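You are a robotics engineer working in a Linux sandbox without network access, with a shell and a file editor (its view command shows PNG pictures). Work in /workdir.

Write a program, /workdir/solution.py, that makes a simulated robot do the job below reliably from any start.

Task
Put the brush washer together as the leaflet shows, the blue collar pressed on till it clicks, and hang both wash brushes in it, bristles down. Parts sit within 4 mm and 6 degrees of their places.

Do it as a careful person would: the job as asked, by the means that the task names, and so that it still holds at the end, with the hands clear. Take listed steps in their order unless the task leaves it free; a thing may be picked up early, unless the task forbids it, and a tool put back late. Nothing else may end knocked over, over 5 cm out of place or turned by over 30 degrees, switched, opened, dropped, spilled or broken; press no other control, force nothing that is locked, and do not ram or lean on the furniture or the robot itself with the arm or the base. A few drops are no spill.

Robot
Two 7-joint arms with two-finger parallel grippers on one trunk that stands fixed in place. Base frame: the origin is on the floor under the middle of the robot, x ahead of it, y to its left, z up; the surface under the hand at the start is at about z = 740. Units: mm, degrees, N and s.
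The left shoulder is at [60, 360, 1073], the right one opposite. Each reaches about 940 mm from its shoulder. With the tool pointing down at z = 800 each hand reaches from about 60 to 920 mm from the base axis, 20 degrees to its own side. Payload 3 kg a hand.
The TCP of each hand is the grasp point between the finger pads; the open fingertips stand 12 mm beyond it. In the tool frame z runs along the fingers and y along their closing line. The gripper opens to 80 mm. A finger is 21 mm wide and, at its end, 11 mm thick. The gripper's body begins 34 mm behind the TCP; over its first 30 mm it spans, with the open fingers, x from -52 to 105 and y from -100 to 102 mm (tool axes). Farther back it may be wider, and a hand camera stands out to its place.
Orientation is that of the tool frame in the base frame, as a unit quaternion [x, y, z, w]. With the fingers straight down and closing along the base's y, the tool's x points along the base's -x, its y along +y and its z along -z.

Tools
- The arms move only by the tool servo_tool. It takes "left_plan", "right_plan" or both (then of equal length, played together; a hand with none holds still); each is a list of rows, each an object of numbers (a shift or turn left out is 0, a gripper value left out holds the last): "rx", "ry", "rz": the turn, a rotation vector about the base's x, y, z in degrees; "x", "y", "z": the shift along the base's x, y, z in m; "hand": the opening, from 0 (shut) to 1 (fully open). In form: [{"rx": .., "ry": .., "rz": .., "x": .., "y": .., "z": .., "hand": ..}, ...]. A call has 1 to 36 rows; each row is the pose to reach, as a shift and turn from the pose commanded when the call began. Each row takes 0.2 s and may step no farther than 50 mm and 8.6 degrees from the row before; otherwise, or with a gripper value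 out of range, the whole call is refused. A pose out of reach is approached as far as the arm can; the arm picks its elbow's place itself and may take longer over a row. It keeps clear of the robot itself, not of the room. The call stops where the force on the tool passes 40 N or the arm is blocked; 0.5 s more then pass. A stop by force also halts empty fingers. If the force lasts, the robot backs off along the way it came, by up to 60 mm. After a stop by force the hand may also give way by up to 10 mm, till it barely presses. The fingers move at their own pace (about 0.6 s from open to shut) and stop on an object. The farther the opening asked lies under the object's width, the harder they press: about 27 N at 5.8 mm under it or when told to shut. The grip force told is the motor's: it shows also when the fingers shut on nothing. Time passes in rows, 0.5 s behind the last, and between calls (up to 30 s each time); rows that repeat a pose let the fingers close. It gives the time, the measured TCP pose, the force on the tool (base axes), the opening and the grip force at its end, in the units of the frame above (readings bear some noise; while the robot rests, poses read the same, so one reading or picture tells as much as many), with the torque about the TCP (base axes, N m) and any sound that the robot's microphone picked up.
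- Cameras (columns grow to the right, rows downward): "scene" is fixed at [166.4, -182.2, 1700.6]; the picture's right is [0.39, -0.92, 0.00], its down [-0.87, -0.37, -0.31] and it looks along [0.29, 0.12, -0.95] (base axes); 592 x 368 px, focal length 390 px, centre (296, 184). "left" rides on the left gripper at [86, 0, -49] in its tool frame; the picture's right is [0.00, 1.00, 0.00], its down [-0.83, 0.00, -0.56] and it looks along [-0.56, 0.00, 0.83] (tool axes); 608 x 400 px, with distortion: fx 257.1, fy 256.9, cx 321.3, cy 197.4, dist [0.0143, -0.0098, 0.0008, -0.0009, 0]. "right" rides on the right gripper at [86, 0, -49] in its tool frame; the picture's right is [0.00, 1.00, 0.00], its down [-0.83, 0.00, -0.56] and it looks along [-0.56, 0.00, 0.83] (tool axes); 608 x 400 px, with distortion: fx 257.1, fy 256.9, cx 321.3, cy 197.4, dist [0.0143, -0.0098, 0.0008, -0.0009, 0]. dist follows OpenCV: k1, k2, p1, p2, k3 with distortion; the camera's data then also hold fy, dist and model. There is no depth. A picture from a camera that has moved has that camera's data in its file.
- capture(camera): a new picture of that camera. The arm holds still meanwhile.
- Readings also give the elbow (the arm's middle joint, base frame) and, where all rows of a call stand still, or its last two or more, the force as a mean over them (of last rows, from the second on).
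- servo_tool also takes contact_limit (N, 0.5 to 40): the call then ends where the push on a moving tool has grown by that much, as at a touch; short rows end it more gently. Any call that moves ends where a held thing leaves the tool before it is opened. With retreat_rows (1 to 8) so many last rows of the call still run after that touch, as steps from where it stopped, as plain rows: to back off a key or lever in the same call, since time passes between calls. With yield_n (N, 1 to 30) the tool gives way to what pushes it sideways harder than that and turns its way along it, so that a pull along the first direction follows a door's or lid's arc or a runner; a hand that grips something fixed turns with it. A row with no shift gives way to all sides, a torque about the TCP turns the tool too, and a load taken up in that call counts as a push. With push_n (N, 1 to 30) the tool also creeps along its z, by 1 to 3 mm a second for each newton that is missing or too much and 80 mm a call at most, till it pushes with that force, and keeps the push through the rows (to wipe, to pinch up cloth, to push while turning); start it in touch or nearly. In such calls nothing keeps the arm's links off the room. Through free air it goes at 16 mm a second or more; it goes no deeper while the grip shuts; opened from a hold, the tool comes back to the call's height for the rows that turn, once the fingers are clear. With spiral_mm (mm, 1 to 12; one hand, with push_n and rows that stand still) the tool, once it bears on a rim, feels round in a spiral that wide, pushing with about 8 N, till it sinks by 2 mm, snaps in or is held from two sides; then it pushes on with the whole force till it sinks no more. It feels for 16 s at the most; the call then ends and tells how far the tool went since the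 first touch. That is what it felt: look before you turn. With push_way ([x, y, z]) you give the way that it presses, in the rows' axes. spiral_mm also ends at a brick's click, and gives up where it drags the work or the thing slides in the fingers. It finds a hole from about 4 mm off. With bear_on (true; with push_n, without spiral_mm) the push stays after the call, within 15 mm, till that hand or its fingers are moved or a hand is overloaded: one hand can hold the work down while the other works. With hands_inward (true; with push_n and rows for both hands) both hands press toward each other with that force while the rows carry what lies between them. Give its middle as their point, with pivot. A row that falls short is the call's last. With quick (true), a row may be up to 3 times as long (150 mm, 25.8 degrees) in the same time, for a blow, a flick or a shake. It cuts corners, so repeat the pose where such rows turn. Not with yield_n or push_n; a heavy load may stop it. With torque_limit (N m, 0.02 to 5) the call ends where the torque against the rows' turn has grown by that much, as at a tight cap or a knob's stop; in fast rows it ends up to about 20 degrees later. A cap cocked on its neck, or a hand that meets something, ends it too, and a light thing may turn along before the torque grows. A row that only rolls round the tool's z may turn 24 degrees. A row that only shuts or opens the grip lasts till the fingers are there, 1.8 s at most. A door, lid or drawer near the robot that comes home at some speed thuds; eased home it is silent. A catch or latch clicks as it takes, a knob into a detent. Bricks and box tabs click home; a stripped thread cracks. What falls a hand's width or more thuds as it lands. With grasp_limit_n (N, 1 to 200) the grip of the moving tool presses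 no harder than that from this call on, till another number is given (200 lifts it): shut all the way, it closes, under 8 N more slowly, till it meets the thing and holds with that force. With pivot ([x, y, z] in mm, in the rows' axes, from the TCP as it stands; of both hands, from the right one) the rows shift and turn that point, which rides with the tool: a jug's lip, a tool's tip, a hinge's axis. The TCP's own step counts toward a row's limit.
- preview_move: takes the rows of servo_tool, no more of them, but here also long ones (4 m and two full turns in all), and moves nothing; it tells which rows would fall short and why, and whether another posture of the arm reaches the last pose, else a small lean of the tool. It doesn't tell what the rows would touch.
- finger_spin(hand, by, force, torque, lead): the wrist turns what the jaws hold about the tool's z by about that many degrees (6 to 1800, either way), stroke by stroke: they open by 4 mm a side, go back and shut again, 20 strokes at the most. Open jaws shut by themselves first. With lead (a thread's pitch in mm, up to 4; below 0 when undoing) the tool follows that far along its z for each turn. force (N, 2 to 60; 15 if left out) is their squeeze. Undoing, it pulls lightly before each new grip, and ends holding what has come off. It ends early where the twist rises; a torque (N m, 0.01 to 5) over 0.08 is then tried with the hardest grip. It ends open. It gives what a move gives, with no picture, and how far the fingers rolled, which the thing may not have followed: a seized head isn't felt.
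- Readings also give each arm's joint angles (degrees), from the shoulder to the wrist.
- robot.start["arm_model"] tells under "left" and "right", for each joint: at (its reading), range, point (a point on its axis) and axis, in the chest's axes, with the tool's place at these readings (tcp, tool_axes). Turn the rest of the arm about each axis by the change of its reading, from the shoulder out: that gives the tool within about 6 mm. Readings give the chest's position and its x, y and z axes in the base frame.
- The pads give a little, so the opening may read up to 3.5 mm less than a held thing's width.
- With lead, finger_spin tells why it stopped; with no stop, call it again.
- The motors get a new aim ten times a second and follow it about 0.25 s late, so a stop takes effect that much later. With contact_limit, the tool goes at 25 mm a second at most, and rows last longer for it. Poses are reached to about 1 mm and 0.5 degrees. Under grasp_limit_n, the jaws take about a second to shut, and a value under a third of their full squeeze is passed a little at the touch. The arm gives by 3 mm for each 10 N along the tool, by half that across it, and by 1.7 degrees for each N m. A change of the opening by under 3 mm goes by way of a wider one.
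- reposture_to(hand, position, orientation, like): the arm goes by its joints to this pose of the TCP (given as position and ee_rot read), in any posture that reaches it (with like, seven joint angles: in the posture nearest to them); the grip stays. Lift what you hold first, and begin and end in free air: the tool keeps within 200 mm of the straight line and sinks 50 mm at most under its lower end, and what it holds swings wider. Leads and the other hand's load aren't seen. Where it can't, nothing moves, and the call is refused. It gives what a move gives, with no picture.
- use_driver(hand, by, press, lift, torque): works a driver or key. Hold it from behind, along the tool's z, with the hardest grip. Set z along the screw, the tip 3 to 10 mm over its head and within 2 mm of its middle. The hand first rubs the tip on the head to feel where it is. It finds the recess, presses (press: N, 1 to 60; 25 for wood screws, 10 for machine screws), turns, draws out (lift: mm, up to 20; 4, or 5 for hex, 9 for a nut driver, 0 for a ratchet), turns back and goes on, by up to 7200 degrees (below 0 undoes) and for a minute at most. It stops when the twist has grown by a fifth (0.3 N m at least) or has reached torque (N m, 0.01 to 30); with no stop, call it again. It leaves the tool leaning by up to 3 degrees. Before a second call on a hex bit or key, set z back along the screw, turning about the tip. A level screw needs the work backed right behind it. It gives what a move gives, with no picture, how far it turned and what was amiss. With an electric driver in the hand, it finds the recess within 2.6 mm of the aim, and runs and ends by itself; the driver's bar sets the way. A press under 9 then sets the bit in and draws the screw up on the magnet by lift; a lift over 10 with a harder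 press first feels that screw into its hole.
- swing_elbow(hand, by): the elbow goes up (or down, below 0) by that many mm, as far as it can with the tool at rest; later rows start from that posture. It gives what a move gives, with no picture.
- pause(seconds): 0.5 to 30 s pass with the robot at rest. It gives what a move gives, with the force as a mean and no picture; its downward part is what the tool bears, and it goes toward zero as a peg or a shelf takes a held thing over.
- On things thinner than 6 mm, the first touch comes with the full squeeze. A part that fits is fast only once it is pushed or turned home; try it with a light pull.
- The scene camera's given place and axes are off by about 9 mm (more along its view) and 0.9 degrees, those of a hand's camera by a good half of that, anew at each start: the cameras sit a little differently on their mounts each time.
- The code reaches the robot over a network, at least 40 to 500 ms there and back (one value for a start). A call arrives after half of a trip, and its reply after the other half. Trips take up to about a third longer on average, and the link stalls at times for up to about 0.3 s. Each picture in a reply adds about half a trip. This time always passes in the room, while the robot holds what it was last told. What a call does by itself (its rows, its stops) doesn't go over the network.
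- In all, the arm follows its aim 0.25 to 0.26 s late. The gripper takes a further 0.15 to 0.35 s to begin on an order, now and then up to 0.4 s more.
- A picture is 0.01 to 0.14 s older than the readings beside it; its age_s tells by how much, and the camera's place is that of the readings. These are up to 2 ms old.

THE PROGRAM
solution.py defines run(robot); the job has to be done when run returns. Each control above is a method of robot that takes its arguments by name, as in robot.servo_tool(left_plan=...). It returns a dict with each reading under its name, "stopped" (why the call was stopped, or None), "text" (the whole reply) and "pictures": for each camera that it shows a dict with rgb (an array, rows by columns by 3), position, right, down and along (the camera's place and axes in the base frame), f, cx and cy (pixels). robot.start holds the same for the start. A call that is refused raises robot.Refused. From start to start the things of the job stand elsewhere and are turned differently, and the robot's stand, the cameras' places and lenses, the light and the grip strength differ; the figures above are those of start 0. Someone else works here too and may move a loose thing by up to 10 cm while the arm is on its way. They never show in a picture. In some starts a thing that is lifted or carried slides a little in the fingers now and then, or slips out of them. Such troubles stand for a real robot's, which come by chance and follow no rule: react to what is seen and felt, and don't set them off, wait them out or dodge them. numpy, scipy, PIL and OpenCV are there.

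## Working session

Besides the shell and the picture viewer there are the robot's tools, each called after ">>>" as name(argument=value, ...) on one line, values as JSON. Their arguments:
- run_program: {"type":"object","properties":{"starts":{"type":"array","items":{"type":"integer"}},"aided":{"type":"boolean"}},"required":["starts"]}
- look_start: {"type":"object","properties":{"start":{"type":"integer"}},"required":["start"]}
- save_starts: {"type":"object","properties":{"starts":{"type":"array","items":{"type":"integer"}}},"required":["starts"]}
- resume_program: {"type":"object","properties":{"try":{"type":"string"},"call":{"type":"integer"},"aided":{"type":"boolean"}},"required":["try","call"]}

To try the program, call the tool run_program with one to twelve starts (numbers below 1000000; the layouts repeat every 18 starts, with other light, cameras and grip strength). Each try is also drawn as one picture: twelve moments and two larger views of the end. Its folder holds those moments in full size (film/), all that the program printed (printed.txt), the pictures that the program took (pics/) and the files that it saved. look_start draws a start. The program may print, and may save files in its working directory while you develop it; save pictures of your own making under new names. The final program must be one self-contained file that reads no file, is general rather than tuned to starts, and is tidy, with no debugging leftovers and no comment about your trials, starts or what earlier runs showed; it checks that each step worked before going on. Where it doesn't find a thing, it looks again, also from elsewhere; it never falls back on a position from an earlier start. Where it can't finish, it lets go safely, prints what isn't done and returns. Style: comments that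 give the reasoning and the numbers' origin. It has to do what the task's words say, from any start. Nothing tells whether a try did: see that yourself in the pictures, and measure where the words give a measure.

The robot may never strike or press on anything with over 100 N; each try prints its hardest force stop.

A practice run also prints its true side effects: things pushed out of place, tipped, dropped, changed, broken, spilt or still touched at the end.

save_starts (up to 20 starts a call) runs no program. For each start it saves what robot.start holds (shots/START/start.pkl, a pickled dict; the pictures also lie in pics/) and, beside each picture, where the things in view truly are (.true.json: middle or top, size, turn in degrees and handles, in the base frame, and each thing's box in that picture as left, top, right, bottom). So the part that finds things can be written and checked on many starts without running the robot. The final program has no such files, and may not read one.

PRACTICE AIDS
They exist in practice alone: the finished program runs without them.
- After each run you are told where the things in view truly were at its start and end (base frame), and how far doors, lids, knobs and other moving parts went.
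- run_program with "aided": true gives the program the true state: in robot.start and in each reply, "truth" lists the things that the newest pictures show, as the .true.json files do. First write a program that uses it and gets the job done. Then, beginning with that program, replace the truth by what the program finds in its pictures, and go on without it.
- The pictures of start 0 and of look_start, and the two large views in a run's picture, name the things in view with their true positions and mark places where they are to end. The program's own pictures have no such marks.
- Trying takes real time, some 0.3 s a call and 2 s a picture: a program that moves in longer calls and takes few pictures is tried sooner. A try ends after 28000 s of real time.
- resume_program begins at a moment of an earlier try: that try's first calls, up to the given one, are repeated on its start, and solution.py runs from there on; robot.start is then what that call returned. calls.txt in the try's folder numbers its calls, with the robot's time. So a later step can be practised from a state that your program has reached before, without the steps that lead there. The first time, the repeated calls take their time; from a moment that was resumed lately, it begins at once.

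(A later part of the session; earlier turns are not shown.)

```bash
cd /workdir; sed -n 1,500p solution.py
```

```text
"""Puts the brush washer together as its leaflet shows: sieve, collar, post, hanger, and then the two brushes.

Every part is known as a simple shape, whose pose is found by fitting its edges to the hand cameras' pictures.
The cameras are calibrated on the pot first, since their stated places are less exact than the joints need.
A part is gripped so that the hand also fits at its place. There the other hand's camera watches from the side
while the part is measured in the fingers, lined up and lowered by touch. Each step is checked by sight, by the
fingers' gap or by the collar's click; after a setback the part is sought anew and the step is taken again.
"""

import contextlib
import functools
import itertools
import math
import re
from collections import Counter, namedtuple

import cv2
import numpy as np
from scipy.linalg import block_diag
from scipy.spatial.distance import cdist
from scipy.spatial.transform import Rotation

# ------------------------------------------------------------------ geometry
# Lengths are in mm, angles in degrees. A pose is a 4 x 4 matrix.

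X, Y, Z = np.eye(3)


def unit(v):
    v = np.asarray(v, float)
    return v / (np.linalg.norm(v, axis=-1, keepdims=True) + 1e-12)


def pose(R=None, p=(0, 0, 0)):
    T = np.eye(4)
    T[:3, :3] = np.eye(3) if R is None else R
    T[:3, 3] = p
    return T


def shift(*p):
    return pose(None, np.ravel(p))


def turn(axis, degrees):
    return pose(Rotation.from_rotvec(unit(axis) * degrees, degrees=True).as_matrix())


def inv(T):
    return pose(T[:3, :3].T, -T[:3, :3].T @ T[:3, 3])


def apply(T, P):
    return np.asarray(P, float) @ T[:3, :3].T + T[:3, 3]


def frame(z, x, p=(0, 0, 0)):
    """The pose with this z axis and its x axis as near to x as can be."""
    z = unit(z)
    y = unit(np.cross(z, x))
    return pose(np.column_stack([np.cross(y, z), y, z]), p)


def rotvec(R):
    return Rotation.from_matrix(R[:3, :3]).as_rotvec(degrees=True)


def angle(a, b):
    return float(np.degrees(np.arccos(np.clip(unit(a) @ unit(b), -1, 1))))


def heading(degrees):
    return np.array([np.cos(np.radians(degrees)), np.sin(np.radians(degrees)), 0])


def bearing(v):
    return float(np.degrees(np.arctan2(v[1], v[0])))


def norm(v):
    return float(np.linalg.norm(v))


# ---------------------------------------------------------------- the solids
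# A solid tells where a camera should see its edges (points, tangents and which
# of them face the eye) and where rays first meet it.

class Box:
    """A block from corner lo to corner hi, its edges rounded by `radius`."""

    def __init__(self, lo, hi, radius=0.0, step=4.0, creases=True, foot=True):
        self.lo, self.hi = np.array(lo, float), np.array(hi, float)
        self.radius, self.creases = radius, creases
        mid, half = (self.lo + self.hi) / 2, (self.hi - self.lo) / 2
        rows = []
        for a in range(3):
            t, b, c = np.eye(3)[[a, (a + 1) % 3, (a + 2) % 3]]
            for s in spaced(2 * half[a], step):
                for n1 in (b, -b):
                    for n2 in (c, -c):
                        if foot or (n1 + n2)[2] >= 0:
                            rows.append([mid + t * half * (2 * s - 1) + (n1 + n2) * (half - radius), t, n1, n2])
        self.core, self.tangent, self.n1, self.n2 = np.array(rows).transpose(1, 0, 2)

    def edges(self, eye):
        sight = eye - self.core
        a, b = (sight * self.n1).sum(1), (sight * self.n2).sum(1)
        outline = (a > 0) != (b > 0)
        # On a rounded edge the outline lies where the surface is square to the sight line.
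        out = np.where(outline[:, None], np.abs(b)[:, None] * self.n1 + np.abs(a)[:, None] * self.n2,
                       self.n1 + self.n2)
        return self.core + self.radius * unit(out), self.tangent, outline | (self.creases & (a > 0))

    def first_hit(self, eye, rays):
        with np.errstate(divide='ignore', invalid='ignore'):
            a, b = (self.lo + 0.6 * self.radius - eye) / rays, (self.hi - 0.6 * self.radius - eye) / rays
        near, far = np.minimum(a, b).max(1), np.maximum(a, b).min(1)
        return np.where((near < far) & (near > 0), near, np.inf)

    def distance(self, P):
        d = np.maximum(self.lo - P, P - self.hi)
        return np.linalg.norm(np.maximum(d, 0), axis=1) + np.minimum(d.max(1), 0)


class Lathe:
    """A turned body round the z axis. The profile's (r, z) corners run counter-clockwise;
    those listed in `rings` show as lines even inside the outline."""

    def __init__(self, profile, rings=(), step=4.0):
        self.profile = np.array(profile, float)
        d = np.roll(self.profile, -1, 0) - self.profile
        normal = unit(np.column_stack([d[:, 1], -d[:, 0]]))
        sides, circles = [], []
        for i, (r, z) in enumerate(self.profile):
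            if normal[i, 0] > 1e-6:
                sides += [[r + s * d[i, 0], z + s * d[i, 1], *normal[i], sign]
                          for s in spaced(norm(d[i]), step) for sign in (1, -1)]
            if r > 0:
                circles += [[r, z, *normal[i - 1], *normal[i], 2 * np.pi * s, i in rings]
                            for s in spaced(2 * np.pi * r, min(step, r / 3))]
        self.sides, self.circles = np.reshape(sides, (-1, 5)).T, np.array(circles, float).T

    def edges(self, eye):
        far, toward = np.hypot(eye[0], eye[1]) + 1e-9, np.arctan2(eye[1], eye[0])
        r, z, nr, nz, sign = self.sides
        cosine = (r - nz * (eye[2] - z) / nr) / far
        a = toward + sign * np.arccos(np.clip(cosine, -1, 1))
        P = np.column_stack([r * np.cos(a), r * np.sin(a), z])
        T = np.column_stack([-nz * np.cos(a), -nz * np.sin(a), nr])
        r, z, nr1, nz1, nr2, nz2, a, ring = self.circles
        radial, up = far * np.cos(a - toward) - r, eye[2] - z
        front1, front2 = nr1 * radial + nz1 * up > 0, nr2 * radial + nz2 * up > 0
        return (np.vstack([P, np.column_stack([r * np.cos(a), r * np.sin(a), z])]),
                np.vstack([T, np.column_stack([-np.sin(a), np.cos(a), 0 * a])]),
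                np.r_[np.abs(cosine) < 0.97, (front1 != front2) | (front1 & (ring > 0))])

    def first_hit(self, eye, rays):
        best = np.full(len(rays), np.inf)
        flat2, mixed, eye2 = (rays[:, :2] ** 2).sum(1), rays[:, :2] @ eye[:2], eye[:2] @ eye[:2]
        with np.errstate(divide='ignore', invalid='ignore'):
            for (r0, z0), (r1, z1) in zip(self.profile, np.roll(self.profile, -1, 0)):
                if abs(z1 - z0) < 1e-6:
                    t = (z0 - eye[2]) / rays[:, 2]
                    r2 = flat2 * t * t + 2 * mixed * t + eye2
                    best = np.where((t > 0) & (t < best) & ((r2 - r0 * r0) * (r2 - r1 * r1) < 0), t, best)
                elif r0 + r1 > 0:
                    slope = (r1 - r0) / (z1 - z0)
                    k0, k1 = r0 + slope * (eye[2] - z0), slope * rays[:, 2]
                    a, b, c = flat2 - k1 * k1, mixed - k0 * k1, eye2 - k0 * k0
                    root = np.sqrt(b * b - a * c)
                    for t in ((-b - root) / a, (-b + root) / a):
                        z = eye[2] + t * rays[:, 2]
                        best = np.where((t > 0) & (t < best) & ((z - z0) * (z - z1) < 0), t, best)
        return best

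    def distance(self, P):
        Q = np.column_stack([np.hypot(P[:, 0], P[:, 1]), P[:, 2]])[:, None] - self.profile
        d = np.roll(self.profile, -1, 0) - self.profile
        along = np.clip((Q * d).sum(2) / (d * d).sum(1), 0, 1)
        gap = np.linalg.norm(Q - along[..., None] * d, axis=2).min(1)
        share = Q[..., 1] / (d[:, 1] + 1e-12)
        inside = ((share >= 0) & (share < 1) & (share * d[:, 0] > Q[..., 0])).sum(1) % 2
        return np.where(inside, -gap, gap)


class Line:
    """A closed line on a surface, such as the mouth of a hole; it hides nothing."""

    def __init__(self, corners, normal=Z, step=4.0):
        corners = np.array(corners, float)
        rows = [[a + s * (b - a), unit(b - a)] for a, b in zip(corners, np.roll(corners, -1, 0))
                for s in spaced(norm(b - a), step)]
        (self.points, self.tangent), self.normal = np.array(rows).transpose(1, 0, 2), normal

    def edges(self, eye):
        return self.points, self.tangent, unit(eye - self.points) @ self.normal > 0.2

    def first_hit(self, eye, rays):
        return np.full(len(rays), np.inf)

    def distance(self, P):
        return np.full(len(P), np.inf)


def spaced(length, step):
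    """Where to sample an edge, as fractions of it; corners are left out as they blur."""
    count = max(1, int(length / step))
    return (np.arange(count) + 1) / (count + 1)


def circle(x, y, z, r, count=20):
    r = r / np.cos(np.pi / count)       # the sides' middles then lie on the circle
    return [np.array([x, y, z]) + r * heading(a) for a in np.arange(count) * 360 / count]


def square(x, y, z, side):
    return [(x + a * side / 2, y + b * side / 2, z) for a, b in ((1, 1), (-1, 1), (-1, -1), (1, -1))]


# ----------------------------------------------------------------- the parts
# All sizes were measured by fitting these shapes to close pictures from several sides.

ORDER = ('sieve', 'collar', 'post', 'hanger', 'yellow', 'green')       # the leaflet's steps 2 to 6
BEARER = {'sieve': 'pot', 'collar': 'pot', 'post': 'pot', 'hanger': 'post', 'yellow': 'hanger', 'green': 'hanger'}
PLAY = (0.7, 0.7, 0.5, 0.8, 0.8, 1.5)       # how far post and hanger may shift and turn in their joints

BOARD_THICK, BOARD_RIM = 10.7, np.array([(165, 240, 0), (-165, 240, 0), (-165, -240, 0), (165, -240, 0)])
PLATE_TOP, POT_FLOOR, POT_RIM = 7.5, 11.5, 76.3
COLLAR_SEAT, COLLAR_TOP = POT_RIM - 8, 25.2
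SOCKET_X, SOCKET_FLOOR, SOCKET_TOP = 61.0, 13.5, 47.5
POST_LENGTH = 131.0
BAR_THICK, CAP_TOP, CAP_DEPTH = 11.8, 25.6, 22.0
HOLE_X = {'yellow': -44.0, 'green': -78.0}      # the leaflet hangs the yellow brush next to the post
SHOULDER = 99.3                                 # from a brush's tip to the step that it hangs by
HANGER_SEAT = SOCKET_FLOOR + POST_LENGTH - CAP_DEPTH
PLACE = {'sieve': (0, 0, POT_FLOOR), 'collar': (0, 0, COLLAR_SEAT), 'post': (SOCKET_X, 0, SOCKET_FLOOR),
         'hanger': (SOCKET_X, 0, HANGER_SEAT),
         **{name: (SOCKET_X + x, 0, HANGER_SEAT + BAR_THICK - SHOULDER) for name, x in HOLE_X.items()}}
THINNEST = 0.6                                  # fingers shut on nothing read up to 0.3

BRUSH = [Lathe([(0, 0), (2.4, 7), (3.5, 14), (3.7, 27.3), (4.3, 59.4), (4.3, SHOULDER), (7, SHOULDER), (7, 131.5),
                (4.55, 135.5), (4.25, 160), (2.7, 186.7), (0, 188.7)], rings=(3, 4, 6), step=2.5)]

# Each part's z axis points up as it will sit in the washer.
SHAPES = {
    # Origin under the pot's middle, x toward the socket. The plate's lower edges drown in its shadow.
    'pot': [Box((-55, -55, 0), (78, 55, PLATE_TOP), 1.3, creases=False, foot=False),
            Lathe([(0, PLATE_TOP), (44, PLATE_TOP), (44, POT_RIM - 0.6), (43.4, POT_RIM), (41.4, POT_RIM),
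                   (40.8, POT_RIM - 0.6), (40.8, POT_FLOOR), (0, POT_FLOOR)], rings=(5,)),
            Box((SOCKET_X - 9.3, -9.3, PLATE_TOP), (SOCKET_X + 9.3, 9.3, SOCKET_TOP), step=2.5, foot=False),
            Line(square(SOCKET_X, 0, SOCKET_TOP, 10.55), step=2)],
    # Origin between its feet, which hide under the disc.
    'sieve': [Lathe([(0, 10.3), (38.5, 10.3), (38.5, 12.5), (2.5, 12.5), (2.5, 65), (5.3, 65), (6.3, 66), (6.3, 83),
                     (4.3, 85), (0, 85)], rings=(2,), step=2.5)],
    'collar': [Lathe([(44.5, 0), (47.8, 0), (47.8, 10.6), (46.8, 11.6), (29.5, 11.6), (29.5, COLLAR_TOP),
                      (26.3, COLLAR_TOP), (26.3, 8), (44.5, 8)], rings=(5, 6), step=3)],
    'post': [Box((-5, -5, 0), (5, 5, POST_LENGTH), 0.3, step=2.5)],
    # Origin in the mouth of the square hole under the cap, the arm along -x.
    'hanger': [Box((-90, -12, 0), (9.3, 12, BAR_THICK), step=3),
               Box((-9.2, -9.2, BAR_THICK), (9.2, 9.2, CAP_TOP), step=2.5, foot=False)]
    + [Line(circle(x, 0, z, 5.05), side * Z) for x in HOLE_X.values() for z, side in ((BAR_THICK, 1), (0, -1))]
    + [Line(square(0, 0, 0, 10.55), -Z, step=2)],
    'yellow': BRUSH,
    'green': BRUSH,
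    # Origin in the middle of its top, x across it and away from the robot. The block hides what lies behind it.
    'board': [Line(BOARD_RIM, step=10),
              Box((-165, -240, -BOARD_THICK), (165, 240, -2), step=1000, creases=False, foot=False)],
    # Origin under the middle of its lower edge, x away from the robot; the sheet leans back by 30 degrees.
    'leaflet': [Line([(0, -210, 5), (0, 210, 5), (150.5, 210, 265), (150.5, -210, 265)], (-0.87, 0, 0.5), step=10)],
}


def skin(solids):
    """Points all over a shape, about 8 mm apart."""
    points = np.vstack([solid.edges(900 * side)[0] for solid in solids for side in (X, Y)])
    return points[np.unique(np.round(points / 8), axis=0, return_index=True)[1]]


SKIN = {name: skin(solids) for name, solids in SHAPES.items()}
SKIN['sieve'] = np.vstack([SKIN['sieve'], circle(0, 0, 0, 30, 12)])        # its feet
BOUNDS = {name: Box(points.min(0) - 5, points.max(0) + 5, step=1000) for name, points in SKIN.items()}
MIDDLE = {'pot': (0, 0, 38), 'sieve': (0, 0, 12), 'collar': (0, 0, 12), 'post': (0, 0, POST_LENGTH / 2),
          'hanger': (-40, 0, 6), 'yellow': (0, 0, 110), 'green': (0, 0, 110), 'board': (0, 0, 0), 'leaflet': (0, 0, 0)}


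# ------------------------------------------------- fitting shapes to pictures

def nudged(T, step):
    """T shifted by step[:3] and turned by step[3:] about its own axes."""
    R = Rotation.from_matrix(T[:3, :3]) * Rotation.from_rotvec(step[3:], degrees=True)      # sheds rounding errors
    return pose(R.as_matrix(), apply(T, step[:3]))


def offset(A, B):
    """The step that nudges A onto B."""
    D = inv(A) @ B
    return np.r_[D[:3, 3], rotvec(D)]


class Unknown:
    """A pose to be fitted, with what is known of it beforehand: a guess and its spread."""

    def __init__(self, T, spread, axes=None):
        self.T = T
        self.expect(spread, axes)

    def expect(self, spread, axes=None):
        """Takes the present pose as the guess. The spread is along and round its own axes, or those given."""
        A = np.eye(4) if axes is None else inv(axes) @ self.T
        R, p = A[:3, :3], A[:3, 3]
        carry = np.block([[R, np.radians(np.cross(p, R.T).T)], [0 * R, R]]) / np.array(spread, float)[:, None]
        self.guess, self.weight = self.T, carry.T @ carry


class Thing(Unknown):
    """A part, the board or the leaflet, posed in the base frame."""

    def __init__(self, name, T, spread=(20, 20, 20, 15, 15, 15), axes=None):
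        self.name, self.solids = name, SHAPES[name]
        super().__init__(T, spread, axes)

    def expect(self, spread, axes=None):
        super().expect(spread, axes)
        if self.name == 'post':     # its faces mirror their surroundings, so pictures mislead about its roll
            self.weight[5, 5] += 1 / 0.2 ** 2

    @property
    def middle(self):
        return apply(self.T, MIDDLE[self.name])

    def edges(self, eye):
        """Points and tangents, in its own frame, of the edges that face the eye."""
        eye = apply(inv(self.T), eye)
        local, tangent, facing = (np.concatenate(a) for a in zip(*(solid.edges(eye) for solid in self.solids)))
        return local[facing], tangent[facing]


def hidden(P, eye, things):
    """Which points lie behind one of the things."""
    far, rays = np.linalg.norm(P - eye, axis=1), unit(P - eye)
    behind = np.zeros(len(P), bool)
    for thing in things:
        back = inv(thing.T)
        source, own = apply(back, eye), rays @ back[:3, :3].T
        near = np.flatnonzero(BOUNDS[thing.name].first_hit(source, own) < far)
        for solid in thing.solids if len(near) else ():
            behind[near] |= solid.first_hit(source, own[near]) < far[near] - 2.5
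    return behind


class View:
    """A hand camera's picture. Its true place is the stated one, corrected by the fitted error of the
    camera's mount and by this picture's own share of noise in the arm's readings."""

    def __init__(self, picture, hand, mount, tools, gaps):
        self.hand, self.mount, self.tools, self.gaps = hand, mount, tools, gaps
        self.stated = frame(picture['along'], picture['right'], picture['position'])
        self.noise = Unknown(np.eye(4), (0.4, 0.4, 0.4, 0.1, 0.1, 0.1))
        self.f = np.array([picture['f'], picture.get('fy', picture['f'])], float)
        self.centre = np.array([picture['cx'], picture['cy']], float)
        self.lens = np.array(picture.get('dist', np.zeros(5)), float)
        self.rgb = np.asarray(picture['rgb'], np.uint8)
        self.smooth = cv2.GaussianBlur(self.rgb.astype(np.float32), (0, 0), 0.7)
        self.size = np.array(self.rgb.shape[1::-1])
        self.open = np.ones(self.rgb.shape[:2], np.uint8)
        self.mask_hands()

    @property
    def T(self):
        return self.stated @ self.mount.T @ self.noise.T

    def project(self, P):
        """The pixels of points, and the points in the camera's frame."""
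        C = apply(inv(self.T), P)
        x, y = (C[:, :2] / np.maximum(C[:, 2:], 1e-3)).T
        k1, k2, p1, p2, k3 = self.lens
        r2 = np.minimum(x * x + y * y, 2.5)     # the lens formula folds back far outside the picture
        gain = 1 + r2 * (k1 + r2 * (k2 + r2 * k3))
        x, y = x * gain + 2 * p1 * x * y + p2 * (r2 + 2 * x * x), y * gain + p1 * (r2 + 2 * y * y) + 2 * p2 * x * y
        return np.column_stack([x, y]) * self.f + self.centre, C

    def mask_hands(self):
        """Marks where the hands hide the scene."""
        for hand, tool in self.tools.items():
            balls = hand_balls(self.gaps[hand])
            if hand == self.hand:
                balls = balls[balls[:, 0] < 30]
            pixels, C = self.project(apply(tool, balls[:, :3]))
            for (u, v), point, radius in zip(pixels, C, balls[:, 3]):
                if point[2] > radius + 15 and max(abs(u), abs(v)) < 2000:
                    reach = (radius + 1.5) * self.f[0] * norm(point) / point[2] ** 2 + 1
                    cv2.circle(self.open, (round(u), round(v)), round(reach), 0, -1)

    def shows(self, pixels, C, margin=5):
        inside = (C[:, 2] > 25) & (pixels > margin).all(1) & (pixels < self.size - margin).all(1)
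        u, v = np.clip(pixels, 0, self.size - 1).astype(int).T
        return inside & (self.open[v, u] > 0)

    def outline(self, thing, others):
        """The thing's edges in sight: points in its own frame, their pixels and the normals there."""
        T, eye = thing.T, self.T[:3, 3]
        local, tangent = thing.edges(eye)
        pixels, C = self.project(apply(T, local))
        keep = np.flatnonzero(self.shows(pixels, C))
        keep = keep[~hidden(apply(T, local[keep]), eye, [thing] + [o for o in others if o.name != thing.name])]
        along = unit(self.project(apply(T, local[keep] + 0.1 * tangent[keep]))[0] - pixels[keep])
        return local[keep], pixels[keep], along[:, ::-1] * (-1, 1)

    def sample(self, pixels, image=None):
        pixels = pixels.astype(np.float32)
        return cv2.remap(self.smooth if image is None else image, pixels[..., 0], pixels[..., 1], cv2.INTER_CUBIC,
                         borderMode=cv2.BORDER_REPLICATE)

    def find_edges(self, pixels, normals, reach):
        """For each pixel the best edge within reach across it: how far off it lies, and how sure it is (0 to 1)."""
        s = np.arange(-np.ceil(reach) - 1, np.ceil(reach) + 1.1, 0.5)
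        line = pixels[:, None] + s[:, None] * normals[:, None]
        aside = normals[:, None, ::-1] * (-1, 1)
        left, right = self.sample(line - aside), self.sample(line + aside)
        profile = (left + right + 2 * self.sample(line)) / 4
        slope = np.linalg.norm(profile[:, 2:] - profile[:, :-2], axis=2)
        crossing = np.linalg.norm(left - right, axis=2)[:, 2:-2] / 2       # an edge that runs another way
        s, before, at, after = s[2:-2], slope[:, :-2], slope[:, 1:-1], slope[:, 2:]
        peak = (at >= before) & (at > after) & (crossing < 0.6 * at + 1)
        best = (peak * np.sqrt(at) * np.exp(-0.5 * (s / reach) ** 2)).argmax(1)
        before, at, after, peak = (a[np.arange(len(best)), best] for a in (before, at, after, peak))
        # Grain and the wood's figure give slopes of up to about 4 grey levels a pixel.
        return (s[best] + 0.25 * (before - after) / np.minimum(before - 2 * at + after, -1e-3) * peak,
                peak * np.clip((at - 3) / 10, 0, 1))


def fit(things, views, others=(), reaches=(6, 4, 3, 2, 1.5), cameras=1):
    """Moves the things' poses till their edges lie on the pictures' edges; `others` only hide things.
    The search narrows through `reaches`, in pixels. With `cameras` 1 each picture's noise is fitted too,
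    with 2 also the cameras' mounts."""
    unknowns = list(things) + [view.noise for view in views] * (cameras > 0)
    unknowns += list(dict.fromkeys(view.mount for view in views)) * (cameras > 1)
    column = {unknown: slice(6 * i, 6 * i + 6) for i, unknown in enumerate(unknowns)}
    for reach in reaches:
        blocks, gaps, sure = [], [], []
        for view in views:
            for thing in things:
                local, pixels, normals = view.outline(thing, list(things) + list(others))
                if len(local) == 0:
                    continue
                gap, strength = view.find_edges(pixels, normals, reach)
                T = inv(view.T) @ thing.T
                C = apply(T, local)
                # How each gap changes as its point moves in the camera's frame.
                pull = np.column_stack([normals, -(normals * C[:, :2]).sum(1) / C[:, 2]]) * view.f[0] / C[:, 2:]
                J = np.zeros((len(local), 6 * len(unknowns)))
                own = pull @ T[:3, :3]
                J[:, column[thing]] = np.hstack([own, np.radians(np.cross(local, own))])
                for camera in (view.noise, view.mount)[:cameras]:
                    J[:, column[camera]] = -np.hstack([pull, np.radians(np.cross(C, pull))])
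                blocks.append(J), gaps.append(gap), sure.append(strength)
        if not blocks:
            return
        J, gaps, sure = np.vstack(blocks), np.concatenate(gaps), np.concatenate(sure)
        prior = block_diag(*(unknown.weight for unknown in unknowns))
        drift = np.concatenate([offset(unknown.guess, unknown.T) for unknown in unknowns])
        step = np.zeros(len(drift))
        for width in reach * np.array([1, 0.6, 0.4, 0.3]):
            # Neighbouring points share their errors, so each counts as if good to 1 pixel only.
            weight = sure / (1 + ((gaps - J @ step) / width) ** 2) ** 2
            step = np.linalg.solve((J.T * weight) @ J + prior, (J.T * weight) @ gaps - prior @ drift)
        for unknown in unknowns:
            unknown.T = nudged(unknown.T, step[column[unknown]])


def agreement(thing, views, others=()):
    """The thing's edge points in sight, in its own frame, and how well the pictures bear out each (0 to 1)."""
    points, agree = [np.empty((0, 3))], [[]]
    for view in views:
        local, pixels, normals = view.outline(thing, others)
        if len(pixels):
            gap, strength = view.find_edges(pixels, normals, 2)
            points.append(local), agree.append(np.minimum(1, 2 * strength) * np.exp(-0.5 * (gap / 0.8) ** 2))
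    return np.vstack(points), np.concatenate(agree)


def support(thing, views, others=()):
    """The share of the thing's edges in sight that the pictures bear out; a mere handful counts for less."""
    agree = agreement(thing, views, others)[1]
    return float(agree.sum() / (len(agree) + 8))


# ------------------------------------------------------------ finding a thing

# Hue and least saturation of the painted parts. The wood is duller than the yellow brush in any light.
PAINT = {'collar': (215, 0.45), 'hanger': (3, 0.4), 'yellow': (49, 0.58), 'green': (135, 0.35)}

# How each thing may lie, likeliest first: its turn about its x and y axes, and the bearings worth trying.
ROUND, ANY, FINE = [0], np.arange(0, 360, 10), np.arange(0, 360, 5)
LIES = {
    'board': [(0, 0, np.arange(-15, 15.1, 1.5))],
    'leaflet': [(0, 0, np.arange(-24, 24.1, 1.5))],
    'pot': [(0, 0, np.arange(0, 360, 6))],
    'sieve': [(0, 0, ROUND), (0, 16, ANY[::3]), (0, 36, ANY[::2])] + [(0, tip, FINE) for tip in (115, 105, 124)],
    'collar': [(0, 0, ROUND), (0, 12, ANY[::3]), (180, 0, ROUND), (0, 28, ANY[::3]), (180, 20, ANY[::3])],
```

```bash
cd /workdir; sed -n 500,980p solution.py
```

```text
    'collar': [(0, 0, ROUND), (0, 12, ANY[::3]), (180, 0, ROUND), (0, 28, ANY[::3]), (180, 20, ANY[::3])],
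    'post': [(0, 90, np.arange(0, 180, 3)), (0, 83, np.arange(0, 360, 3))],
    'hanger': [(0, 0, ANY), (0, 10, ANY), (0, -10, ANY), (20, 0, ANY), (-20, 0, ANY), (90, 0, ANY), (-90, 0, ANY),
               (180, 9, ANY)],
    'yellow': [(0, 90, np.arange(0, 360, 3))],
    'green': [(0, 90, np.arange(0, 360, 3))],
}


def paint(view, name):
    """How much each pixel has the part's colour, from 0 to 1."""
    hue, saturation, value = cv2.split(cv2.cvtColor(view.smooth / 255, cv2.COLOR_RGB2HSV))
    off = np.abs((hue - PAINT[name][0] + 180) % 360 - 180)
    wide = 12 if name in ('yellow', 'hanger') else 30       # the brown ferrules lie between these two
    return (np.clip((wide - off) / 5 + 1, 0, 1) * np.clip((saturation - PAINT[name][1]) / 0.12 + 0.5, 0, 1)
            * np.clip(value / 0.05 - 1, 0, 1))


def painted_points(name):
    """Points well inside the painted bulk of a part."""
    if name == 'collar':
        return np.array(circle(0, 0, 9, 39, 16))
    if name == 'hanger':
        bar = [(x, y, 6) for x in (-85, -64, -58, -30, -20, -10, 0) for y in (-5, 5)]
        return np.array(bar + [(0, 0, 19)] * 2, float)
    return np.outer(np.arange(66, 175, 8), Z)


def colouring(thing, views, others):
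    """How much of the part's colour the pictures show where it should be."""
    if thing.name not in PAINT:
        return 1.0
    P, seen = apply(thing.T, painted_points(thing.name)), []
    for view in views:
        pixels, C = view.project(P)
        keep = view.shows(pixels, C) & ~hidden(P, view.T[:3, 3], [o for o in others if o.name != thing.name])
        if keep.any():
            seen += list(view.sample(pixels[keep][None], paint(view, thing.name))[0])
    return float(np.sum(seen) / (len(seen) + 1))


def belief(thing, views, others):
    """How well edges and colour bear out a pose. True poses score about 0.6 or more, false ones under 0.4."""
    local, agree = agreement(thing, views, others)
    # A handful of points may chance to lie before a like background, so they prove nothing.
    shown = [(agree[mark].sum() + 1) / (mark.sum() + 2) / 0.4 for mark in marks(thing.name, local) if mark.sum() > 7]
    return float(agree.sum() / (len(agree) + 8) * min(1.0, colouring(thing, views, others) / 0.5, *shown))


def marks(name, local):
    """Groups of a grey part's edge points that each have to show, as other rims resemble the rest: the post's
    ends; the sieve's disc, and its stem."""
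    z = local[:, 2]
    return {'post': [np.abs(z - POST_LENGTH / 2) > POST_LENGTH / 2 - 1], 'sieve': [z < 13, z > 13]}.get(name, [])


class Chart:
    """The pictures laid out as maps of level planes. What truly lies in a plane falls on the same spot of its
    map from every camera. A map has 8 layers for edges of 8 directions, and one for the part's colour."""

    CELL = 2.5

    def __init__(self, name, views, known, area):
        self.views, self.maps = views, {}
        # The maps reach beyond the area as far as the thing may stick out of it.
        self.border = int(np.linalg.norm(SKIN[name] - MIDDLE[name], axis=1).max() / self.CELL) + 4
        self.corner = np.array(area[0], float)
        self.size = tuple(((area[1] - self.corner) / self.CELL).astype(int))
        self.colours = [paint(view, name) if name in PAINT else np.ones(view.open.shape, np.float32) for view in views]
        self.free = [view.open.copy() for view in views]
        for view, free in zip(views, self.free):
            for thing in known:
                pixels, C = view.project(apply(thing.T, SKIN[thing.name]))
                if thing.name not in (name, 'board') and (C[:, 2] > 25).sum() > 2:
                    cv2.fillConvexPoly(free, cv2.convexHull(pixels[C[:, 2] > 25].round().astype(np.int32)), 0)
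                elif (thing.name, name) == ('board', 'post'):       # its rim would outshine the grey post
                    rim = np.vstack([Line(BOARD_RIM - depth * Z, step=2).points for depth in (0, 5, BOARD_THICK)])
                    pixels, C = view.project(apply(thing.T, rim))
                    for u, v in pixels[view.shows(pixels, C, 0)]:
                        cv2.circle(free, (round(u), round(v)), 2, 0, -1)

    def level(self, z):
        z = 3 * round(z / 3)
        if z not in self.maps:
            size = tuple(n + 2 * self.border for n in self.size)
            grid = (np.indices(size).reshape(2, -1).T - self.border) * self.CELL + self.corner
            P = np.column_stack([grid, np.full(len(grid), z)])
            total, weights = np.zeros((9, *size), np.float32), np.full(size, 0.05, np.float32)
            for view, free, colour in zip(self.views, self.free, self.colours):
                pixels, C = view.project(P)
                # A view counts by its pixels to the mm, which fall off with distance and slant.
                far = np.linalg.norm(C, axis=1)
                sharp = view.f[0] * abs(view.T[2, 3] - z) / far ** 2 * (C[:, 2] > 0.55 * far)
                u, v = pixels.T.reshape(2, *size).astype(np.float32)
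                weight = cv2.erode(cv2.remap(free, u, v, cv2.INTER_NEAREST), None) * np.minimum(
                    sharp, 0.6).reshape(size).astype(np.float32)
                image = cv2.remap(view.smooth, u, v, cv2.INTER_LINEAR)
                dx, dy = cv2.Sobel(image, -1, 0, 1) / 4, cv2.Sobel(image, -1, 1, 0) / 4
                # Doubled angles, as an edge and its reverse are the same edge.
                cos2, sin2 = (dx * dx - dy * dy).sum(2), 2 * (dx * dy).sum(2)
                power = np.hypot(cos2, sin2) + 1e-6
                strength = 1 - np.exp(-np.sqrt(power) / 30)
                for k in range(8):
                    match = np.maximum(0, -(cos2 * math.cos(k * np.pi / 4) + sin2 * math.sin(k * np.pi / 4)) / power)
                    total[k] += weight * strength * match ** 2
                total[8] += weight * cv2.remap(colour, u, v, cv2.INTER_LINEAR)
                weights += weight
            total /= weights
            # Hatching of all directions at once, as in print or clutter, is no sign of any one edge.
            total[:8] -= 0.5 * total[:8].mean(0)
            self.maps[z] = total
        return self.maps[z]

    def mean(self, points, layers):
        """The mean of the maps under these points, for each place that their origin could have."""
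        total = np.zeros(self.size, np.float32)
        for point, layer in zip(points, layers):
            i, j = np.round(point[:2] / self.CELL).astype(int) + self.border
            total += self.level(point[2])[layer, i:i + self.size[0], j:j + self.size[1]]
        return total / len(points)

    def scan(self, name, lie, floors, count):
        """The likeliest poses of a thing that lies in this way on one of the floors."""
        found = []
        for floor in floors:
            T = turn(Y, lie[1]) @ turn(X, lie[0])
            middle = apply(T, MIDDLE[name])
            low = apply(T, SKIN[name])[:, 2].min() if name in ORDER else 0
            thing = Thing(name, shift(-middle[0], -middle[1], floor - low) @ T)
            local, tangent = thing.edges(4000 * Z)
            P, along = apply(thing.T, local), tangent @ T[:3, :3].T
            keep = np.flatnonzero(~hidden(P, 4000 * Z, [thing]) & (np.abs(along[:, 2]) < 0.9) & (P[:, 2] < floor + 100))
            groups = [keep[np.linspace(0, len(keep) - 1, min(len(keep), 70)).astype(int)]]
            groups += [keep[mark] for mark in marks(name, local[keep])[:1]]
            for yaw in lie[2]:
                spin, score = turn(Z, yaw), 1.0
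                layers = np.round((np.degrees(np.arctan2(along[:, 1], along[:, 0])) + yaw) / 22.5).astype(int) % 8
                for group in groups:
                    score = score * np.maximum(0, self.mean(apply(spin, P[group]), layers[group]))
                if name in PAINT:
                    inside = apply(spin @ thing.T, painted_points(name))
                    score *= self.mean(inside, [8] * len(inside))
                for _ in range(3):
                    i, j = np.unravel_index(score.argmax(), self.size)
                    place = np.array([i, j]) * self.CELL + self.corner
                    found.append((score[i, j], place, yaw, shift(*place, 0) @ spin @ thing.T))
                    score[max(i - 8, 0):i + 9, max(j - 8, 0):j + 9] = 0
        best = []
        for score, place, yaw, T in sorted(found, key=lambda row: -row[0]):
            if score > 0.003 and all(norm(place - p) > 15 or abs((yaw - a + 180) % 360 - 180) > 35 for p, a, _ in best):
                best.append((place, yaw, T))
                if len(best) == count:
                    break
        return [T for _, _, T in best]


def lying(name, T):
    """A thing that rests about so: it may be elsewhere on the bench, but hardly higher, and only small things tip."""
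    rise, tip = (2, 0.05) if name in ('board', 'leaflet', 'pot') else (5, 8)
    if name != 'hanger' and abs(T[2, 2]) < 0.9:     # the post lies on a face; round parts are given the same roll
        T = frame(T[:3, 2], Z, T[:3, 3])
    return Thing(name, T, (12, 12, rise, tip, tip, 10), shift(apply(T, MIDDLE[name])))


def refine(thing, views, others, reaches=(6, 4, 3, 2, 1.5, 1.5)):
    """Fits one thing with the cameras held fast, and tells how well it is borne out."""
    fit([thing], views, others, reaches, cameras=0)
    return belief(thing, views, others)


def polish(thing, views, others, trials, enough):
    """Fits a thing, and unless it is then well borne out, fits it again from each trial pose and keeps the best."""
    score = refine(thing, views, others)
    for trial in trials:
        if score > enough:
            break
        before, thing.T = thing.T, trial
        borne = refine(thing, views, others, (8, 6, 4, 3, 2, 1.5))
        thing.T, score = (thing.T, borne) if borne > score + 0.01 else (before, score)
    return score


def jostled(thing, axes, steps):
    """The thing's pose shifted and turned by each of the steps, either way, in the frame `axes`."""
    return [nudged(axes, sign * np.array(step, float)) @ inv(axes) @ thing.T for step in steps for sign in (1, -1)]


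def find(name, views, known, area, floors, count=3, possible=lambda thing: True):
    """The best possible pose for a thing in an area (its least and greatest x and y), and how well it is borne out."""
    chart, best, score = Chart(name, views[-6:], known, area), None, 0.0
    if name in PAINT:       # only where its colour is strongest is worth a close search
        colour = cv2.GaussianBlur(chart.level(floors[0] + 12)[8], (0, 0), 8)
        spots = (np.argwhere(colour >= 0.7 * colour.max()) - chart.border) * chart.CELL + chart.corner
        if colour.max() < 0.02:
            return None, 0.0
        chart = Chart(name, views[-6:], known, (spots.min(0) - 35, spots.max(0) + 35))
    for lie in LIES[name]:
        things = [lying(name, T) for T in chart.scan(name, lie, floors, count)]
        for borne, thing in sorted(((refine(thing, views, known), thing) for thing in things), key=lambda r: -r[0])[:3]:
            if name in ORDER and score < 0.6:
                thing = lying(name, thing.T)
                steps = [(*(5 * thing.T[:3, 2]), 0, 0, 0), (0, 0, 8, 0, 0, 0), (0, 0, 0, 7, 0, 0), (0, 0, 0, 0, 7, 0)]
                trials = [lying(name, T).T for T in jostled(thing, shift(thing.middle), steps)]
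                borne = polish(thing, views, known, trials, 0.72)
            if borne > score and possible(thing):
                best, score = thing, borne
        if score >= 0.6:
            break
    if name == 'hanger' and best:       # but for its cap, it looks much the same upside down or end for end
        bar = shift(-40.3, 0, BAR_THICK / 2)
        for turned in [lying(name, best.T @ bar @ turn(axis, 180) @ inv(bar)) for axis in (X, Y, Z)]:
            if (borne := refine(turned, views, known)) > score:
                best, score = turned, borne
    return best, score


def calibrate(pot, board, views):
    """Fits the cameras' mounts, with pot and board as the target. Returns how well the worst view bears the pot out."""
    for view in views:
        # The stated place may be too far off for the fit to catch, so the pot is first sought in each view alone.
        seen, _ = find('pot', [view], [], (pot.middle[:2] - 45, pot.middle[:2] + 45), [board.T[2, 3]], count=2)
        if seen is not None and angle(seen.T[:3, 0], pot.T[:3, 0]) < 10:
            view.noise.T = inv(view.stated @ view.mount.T) @ pot.T @ inv(seen.T) @ view.T
    fit([pot], views, reaches=(3, 3, 2), cameras=2)
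    fit([board], views, [pot], reaches=(16, 10, 6, 4), cameras=0)
    fit([pot, board], views, reaches=(4, 3, 2, 1.5, 1.5), cameras=2)
    return min((support(pot, [view]) for view in views if len(view.outline(pot, [])[0]) > 60), default=0)


# ------------------------------------------------------------------ the arms

DOWN = frame(-Z, -X)        # fingers straight down, camera toward the robot
MOUNT = frame((-0.5623, 0, 0.8269), Y, (86, 0, -48.7))      # the hand camera in the tool frame, as stated


def hand_balls(gap):
    """The hand as balls (x, y, z, radius) in the tool frame, from the stated sizes and its pictures."""
    balls = []
    for side in (1, -1):
        # A finger's pad, its inner side and its back, which slopes outward by about 30 degrees.
        for z, out, radius in ((9, 3, 3), (3, 3, 3), (-4, 3, 3), (-11, 10, 4), (-19, 15, 5), (-28, 20, 6),
                               (9, 9.5, 3), (3, 13, 3), (-4, 17, 3), (-11, 20, 4), (-19, 23, 5), (-28, 27, 6)):
            balls += [(x * (10.5 - radius), side * (gap / 2 + out), z, radius) for x in (-1, 0, 1)]
        balls += [(x, side * (gap / 2 + out), 11, 1) for x in (-9.5, 9.5) for out in (1, 10)]      # the tip's corners
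    # Its body is a block 64 wide and 204 long that begins 34 behind the TCP; small balls fill out its edges.
    # It is taken 3 to 6 mm larger, as a slight turn of the hand moves its ends a good deal.
    balls += [(0, y, z, 35) for y in np.linspace(-72, 72, 7) for z in (-65, -97)]
    balls += [(x, y, -42, 13) for x in (-24, 24) for y in np.linspace(-95, 95, 15)]
    balls += [(x, y, z, 14) for y in (-95, 95) for x, z in [(-8, -42), (8, -42)] + list(
        itertools.product((-24, 24), (-42, -56, -70, -86, -102, -118)))]
    balls += [(x, y, z, 5) for x in (-47, -36) for y in (-11, 0, 11) for z in (-41, -55, -68)]     # the box at its back
    balls += [(abs(y) / 5 - 44, y, z, 11) for y in (-78, -56, -34, 34, 56, 78) for z in (-45, -64)]     # and its flanks
    # The camera on its bracket, and the wrist.
    balls += [(89, y, -53, 17) for y in (-4, 4)] + [(x, 0, -52 - 0.47 * (95 - x), 8) for x in (35, 50, 65)]
    balls += [(0, 0, -135, 48), (45, -45, -132, 28), (45, 45, -132, 28), (0, 0, -195, 55), (0, 0, -250, 55)]
    return np.array(balls, float)


class Chain:
    """One arm's joints, from robot.start['arm_model']."""

    EASY = np.array([5, -10, 0, 130, 0, 60, -45.0])         # a posture with the elbow up, as the arms start
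    SPAN = np.array([70, 90, 45, 90, 130, 130, 350.0])      # how readily each joint may leave it

    def __init__(self, model, chest, side):
        self.side = side        # 1 for the left arm, -1 for its mirror image on the right
        self.zero = np.array(model['at'], float)
        self.low, self.high = np.array(model['range'], float).T
        self.points = apply(chest, model['point'])
        self.axes = unit(np.array(model['axis']) @ chest[:3, :3].T)
        x, _, z = np.array(model['tool_axes'], float)
        self.tool = chest @ frame(z, x, model['tcp'])

    def forward(self, q):
        """For rows of joint angles: the tool's poses, and the joints' places and axes."""
        q = np.radians(np.atleast_2d(q) - self.zero)
        T, places, axes = np.tile(np.eye(4), (len(q), 1, 1)), [], []
        for i in range(7):
            places.append(T[:, :3, :3] @ self.points[i] + T[:, :3, 3])
            axes.append(T[:, :3, :3] @ self.axes[i])
            K = np.cross(np.eye(3), self.axes[i])
            R = np.eye(3) + np.sin(q[:, i, None, None]) * K + (1 - np.cos(q[:, i, None, None])) * (K @ K)
            joint = np.tile(np.eye(4), (len(q), 1, 1))
            joint[:, :3, :3], joint[:, :3, 3] = R, self.points[i] - R @ self.points[i]
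            T = T @ joint
        return T @ self.tool, np.stack(places, 1), np.stack(axes, 1)

    def balls(self, q):
        """The arm's links between shoulder and wrist as balls, for each row of joint angles."""
        tools, at, axes = self.forward(q)
        bend = at[:, 3] + 82 * unit(np.cross(axes[:, 3], axes[:, 4])) * np.sign(
            ((at[:, 4] - at[:, 3]) * np.cross(axes[:, 3], axes[:, 4])).sum(1, keepdims=True))
        balls = [(at[:, 1] + s * (at[:, 2] - at[:, 1]), r) for s, r in ((0, 100), (0.35, 80), (0.7, 80))]
        balls += [(at[:, 3], 100)] + [(bend + s * (at[:, 4] - bend), 72) for s in (0.25, 0.45, 0.65, 0.85, 1)]
        # The forearm passes beside the wrist, and reaches 135 mm out along its cross axis.
        forearm, aside = unit(bend - at[:, 5]), self.side * unit(np.cross(tools[:, :3, 2], at[:, 6] - at[:, 5]))
        balls += [(at[:, 5] + back * forearm + out * aside, r) for back, out, r in (
            (0, 82, 74), (60, 85, 58), (120, 72, 52), (180, 45, 58))]
        return np.stack([np.column_stack([centre, np.full(len(at), r)]) for centre, r in balls], 1)

    def strain(self, q):
        """How awkward postures are, and its slope: far from the easy one, or near a joint's end."""
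        under, over = np.maximum(self.low + 30 - q, 0) / 18, np.maximum(q - self.high + 30, 0) / 18
        away = (q - self.EASY) / self.SPAN
        return (away ** 2 + under ** 2 + over ** 2).sum(-1), 2 * away / self.SPAN + (over - under) / 9

    def solve(self, goals, seeds, relax=True):
        """Joint angles for each goal pose, starting from its seed, and their cost (inf if out of reach)."""
        goals, q = np.asarray(goals), np.array(seeds, float)
        for step in range(60 if relax else 12):
            T, at, axes = self.forward(q)
            # Turns are weighed by a lever of 300 mm so that they compare with shifts.
            J = np.concatenate([np.cross(axes, T[:, None, :3, 3] - at) / 300, axes], 2).transpose(0, 2, 1)
            miss = np.hstack([(goals[:, :3, 3] - T[:, :3, 3]) / 300, Rotation.from_matrix(
                goals[:, :3, :3] @ T[:, :3, :3].transpose(0, 2, 1)).as_rotvec()])
            JJ = J @ J.transpose(0, 2, 1)
            back = J.transpose(0, 2, 1) @ np.linalg.inv(JJ + 1e-3 * np.eye(6))
            dq = np.degrees(back @ miss[..., None])[..., 0]
            if relax and step < 52:
                dq -= 150 * ((np.eye(7) - back @ J) @ self.strain(q)[1][..., None])[..., 0]
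            dq /= np.maximum(1, np.abs(dq).max(1, keepdims=True) / 20)
            q = np.clip(q + dq, self.low + 6, self.high - 6)
        # Near a singular posture small corrections of the tool would take large joint moves.
        cost = self.strain(q)[0] + (0.15 / np.sqrt(np.linalg.eigvalsh(JJ)[:, 0] + 1e-9)) ** 2
        return q, np.where(np.linalg.norm(miss, axis=1) < 0.004, cost, np.inf)

    def postures(self, goals, near=None):
        """The best posture for each goal and its cost; one far from `near` costs a little more."""
        seeds = [self.EASY + (0, 0, 0, 0, a, 0, b) for a in (-50, 50) for b in (-110, 0, 110)]
        seeds += [] if near is None else [near]
        q, cost = self.solve(np.repeat(goals, len(seeds), 0), np.tile(seeds, (len(goals), 1)))
        if near is not None:
            cost += np.linalg.norm(q - near, axis=1) / 400
        q, cost = q.reshape(len(goals), -1, 7), cost.reshape(len(goals), -1)
        return q[np.arange(len(goals)), cost.argmin(1)], cost.min(1)


def between(A, B, share):
    """The pose so far along the straight way from A to B."""
    R = Rotation.from_rotvec(share * rotvec(B @ inv(A)), degrees=True).as_matrix() @ A[:3, :3]
    return pose(R, A[:3, 3] + share * (B[:3, 3] - A[:3, 3]))


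def apart(A, B):
    return norm(A[:3, 3] - B[:3, 3]), norm(rotvec(A @ inv(B)))


def paced(way, step):
    """Poses along a way, easing in and out, at most `step` mm and 7.5 degrees apart (a row may turn by 8.6)."""
    lengths = [max(d / step, a / 7.5, 1e-6) for d, a in (apart(A, B) for A, B in zip(way, way[1:]))]
    ends = np.r_[0, np.cumsum(lengths)]
    count = int(np.ceil(ends[-1])) + (2 if ends[-1] > 0.3 else 0)
    speed = np.minimum(1, np.minimum(np.arange(count) + 1, count - np.arange(count)) / 3 + 0.17)
    index = np.interp(np.cumsum(speed) / speed.sum() * ends[-1], ends, np.arange(len(way)))
    legs = np.minimum(index.astype(int), len(way) - 2)
    return [between(way[leg], way[leg + 1], i - leg) for i, leg in zip(index, legs)]


# ------------------------------------------------------------------ the room

TABLE = 740.0       # stated with the task
APART = 60.0        # the robot halts an arm whose hand comes within about 50 mm of the other one

# What is fixed to the board, and what stands round the bench, in the board's frame.
FIXTURES = [Box(lo, hi, step=1000) for lo, hi in (
    ((-165, -240, -200), (165, 240, 0)),        # the board, solid down into the bench
    ((95, -38, 0), (125, -30, 8)), ((95, 40, 0), (125, 48, 8)),                 # the post's rests
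    *(((x - 4, y - 10, 0), (x + 4, y + 10, 14)) for x in (-11.5, -113.5) for y in (-131, -196)),    # the brushes'
    ((300, -2000, 520), (2000, 2000, 2000)),        # a shelf
    ((530, -2000, 0), (2000, 2000, 2000)),          # the wall behind
    ((-2000, 680, 0), (2000, 2000, 2000)))]         # the wall on the left
SHEET = Box((0, -212, 0), (150, 212, 308), step=1000)       # the leaflet with its prop, in a frame that leans with it


class Setback(Exception):
    """Something did not go as expected; the step has to be begun anew."""


class NoWay(Setback):
    """An arm cannot get where it should."""


class BadGrip(Setback):
    """A part has to be laid down and taken anew."""


class Missing(Setback):
    """A thing is nowhere on the bench."""


class Room:
    """Where the things are believed to be."""

    def __init__(self):
        self.things = {}
        self.doubted = set()        # things that have to be sought anew
        self.latched = False        # whether the collar's catch holds

    def listen(self, reply):
        """The collar snaps as its catch takes, and pops as it lets go."""
        for sound in re.findall('snap|pop', str(reply.get('heard'))):
            self.latched = sound == 'snap'
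        return reply

    def parts(self, but=()):
        return [thing for name, thing in self.things.items() if name not in ('board', 'leaflet', *but)]

    def clearance(self, balls, skip=()):
        """The narrowest gap between each set of balls and the room, up to 60 mm, leaving out the things named."""
        P, radius = balls[..., :3].reshape(-1, 3), balls[..., 3].ravel()
        gap = np.minimum(60, P[:, 2] - radius - TABLE)
        obstacles = [(thing.T, BOUNDS[thing.name], thing.solids) for thing in self.parts(skip)]
        if 'board' in self.things:
            obstacles += [(self.things['board'].T, box, [box]) for box in FIXTURES]
        if 'leaflet' in self.things:
            obstacles.append((self.things['leaflet'].T @ turn(Y, 30), SHEET, [SHEET]))
        for T, bounds, solids in obstacles:
            local = apply(inv(T), P)
            near = np.flatnonzero(np.maximum(bounds.lo - local, local - bounds.hi).max(1) - radius < gap)
            for solid in solids if len(near) else ():
                gap[near] = np.minimum(gap[near], solid.distance(local[near]) - radius[near])
        return gap.reshape(balls.shape[:-1]).min(-1)

    def bears(self, thing):
        """Whether a part touches something without reaching into it, as far as pictures can tell."""
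        gaps = [part_clearance(part_balls(other.name, other.T), thing) for other in self.parts([thing.name])]
        return abs(min(self.clearance(part_balls(thing.name, thing.T), skip=[thing.name]), *gaps) + 1) < 3.5


def carried(balls, poses):
    """The balls as they lie in each of the poses."""
    poses = np.asarray(poses)
    P = balls[:, :3] @ poses[:, :3, :3].transpose(0, 2, 1) + poses[:, None, :3, 3]
    return np.concatenate([P, np.broadcast_to(balls[:, 3:], (*P.shape[:2], 1))], 2)


def part_balls(name, T):
    return np.column_stack([apply(T, SKIN[name]), np.ones(len(SKIN[name]))])


def part_clearance(sets, thing):
    """The narrowest gap between each set of balls and one thing."""
    P = apply(inv(thing.T), sets[..., :3].reshape(-1, 3))
    gaps = BOUNDS[thing.name].distance(P)
    near = gaps < sets[..., 3].ravel() + 10
    gaps[near] = np.minimum.reduce([solid.distance(P[near]) for solid in thing.solids])
    return (gaps.reshape(sets.shape[:-1]) - sets[..., 3]).min(-1)


def spacing(sets, balls):
    """The narrowest gap between each set of balls and one other set."""
    gaps = cdist(sets[..., :3].reshape(-1, 3), balls[:, :3]) - balls[:, 3]
    return (gaps.min(1).reshape(sets.shape[:-1]) - sets[..., 3]).min(-1)


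# ------------------------------------------------------------ moving one arm

class Arm:
    def __init__(self, robot, hand, room):
        self.robot, self.hand, self.room = robot, hand, room
        chest = pose(np.array(robot.start['chest axes']).T, robot.start['chest position'])
        self.side = 1 if hand == 'left' else -1
        self.chain = Chain(robot.start['arm_model'][hand], chest, self.side)
        self.mount = Unknown(np.eye(4), (5, 5, 5, 0.7, 0.7, 0.7))       # the stated doubt of the camera's place
        self.rest = shift((320, 440, 1090) if hand == 'left' else (290, -560, 1090)) @ DOWN     # high, beside the board
        self.other = None
        # The part in the fingers: its name, its pose in the tool frame and its thickness there.
        self.load, self.hold, self.width = None, None, None
        self.read(robot.start)

    def read(self, reply):
        def value(key):
            return np.array(reply[f'{self.hand}_{key}'], float)

        self.T = pose(Rotation.from_quat(value('ee_rot')).as_matrix(), value('position'))
        self.q, self.gap = value('joint angles'), float(value('finger_gap'))
        self.squeeze, self.reply = float(value('grasp_force')), self.room.listen(reply)

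    def play(self, poses, opening=None, **options):
        """Moves the tool through the poses and tells why it stopped, if it did."""
        poses, start, stopped = list(poses), self.T, None
```

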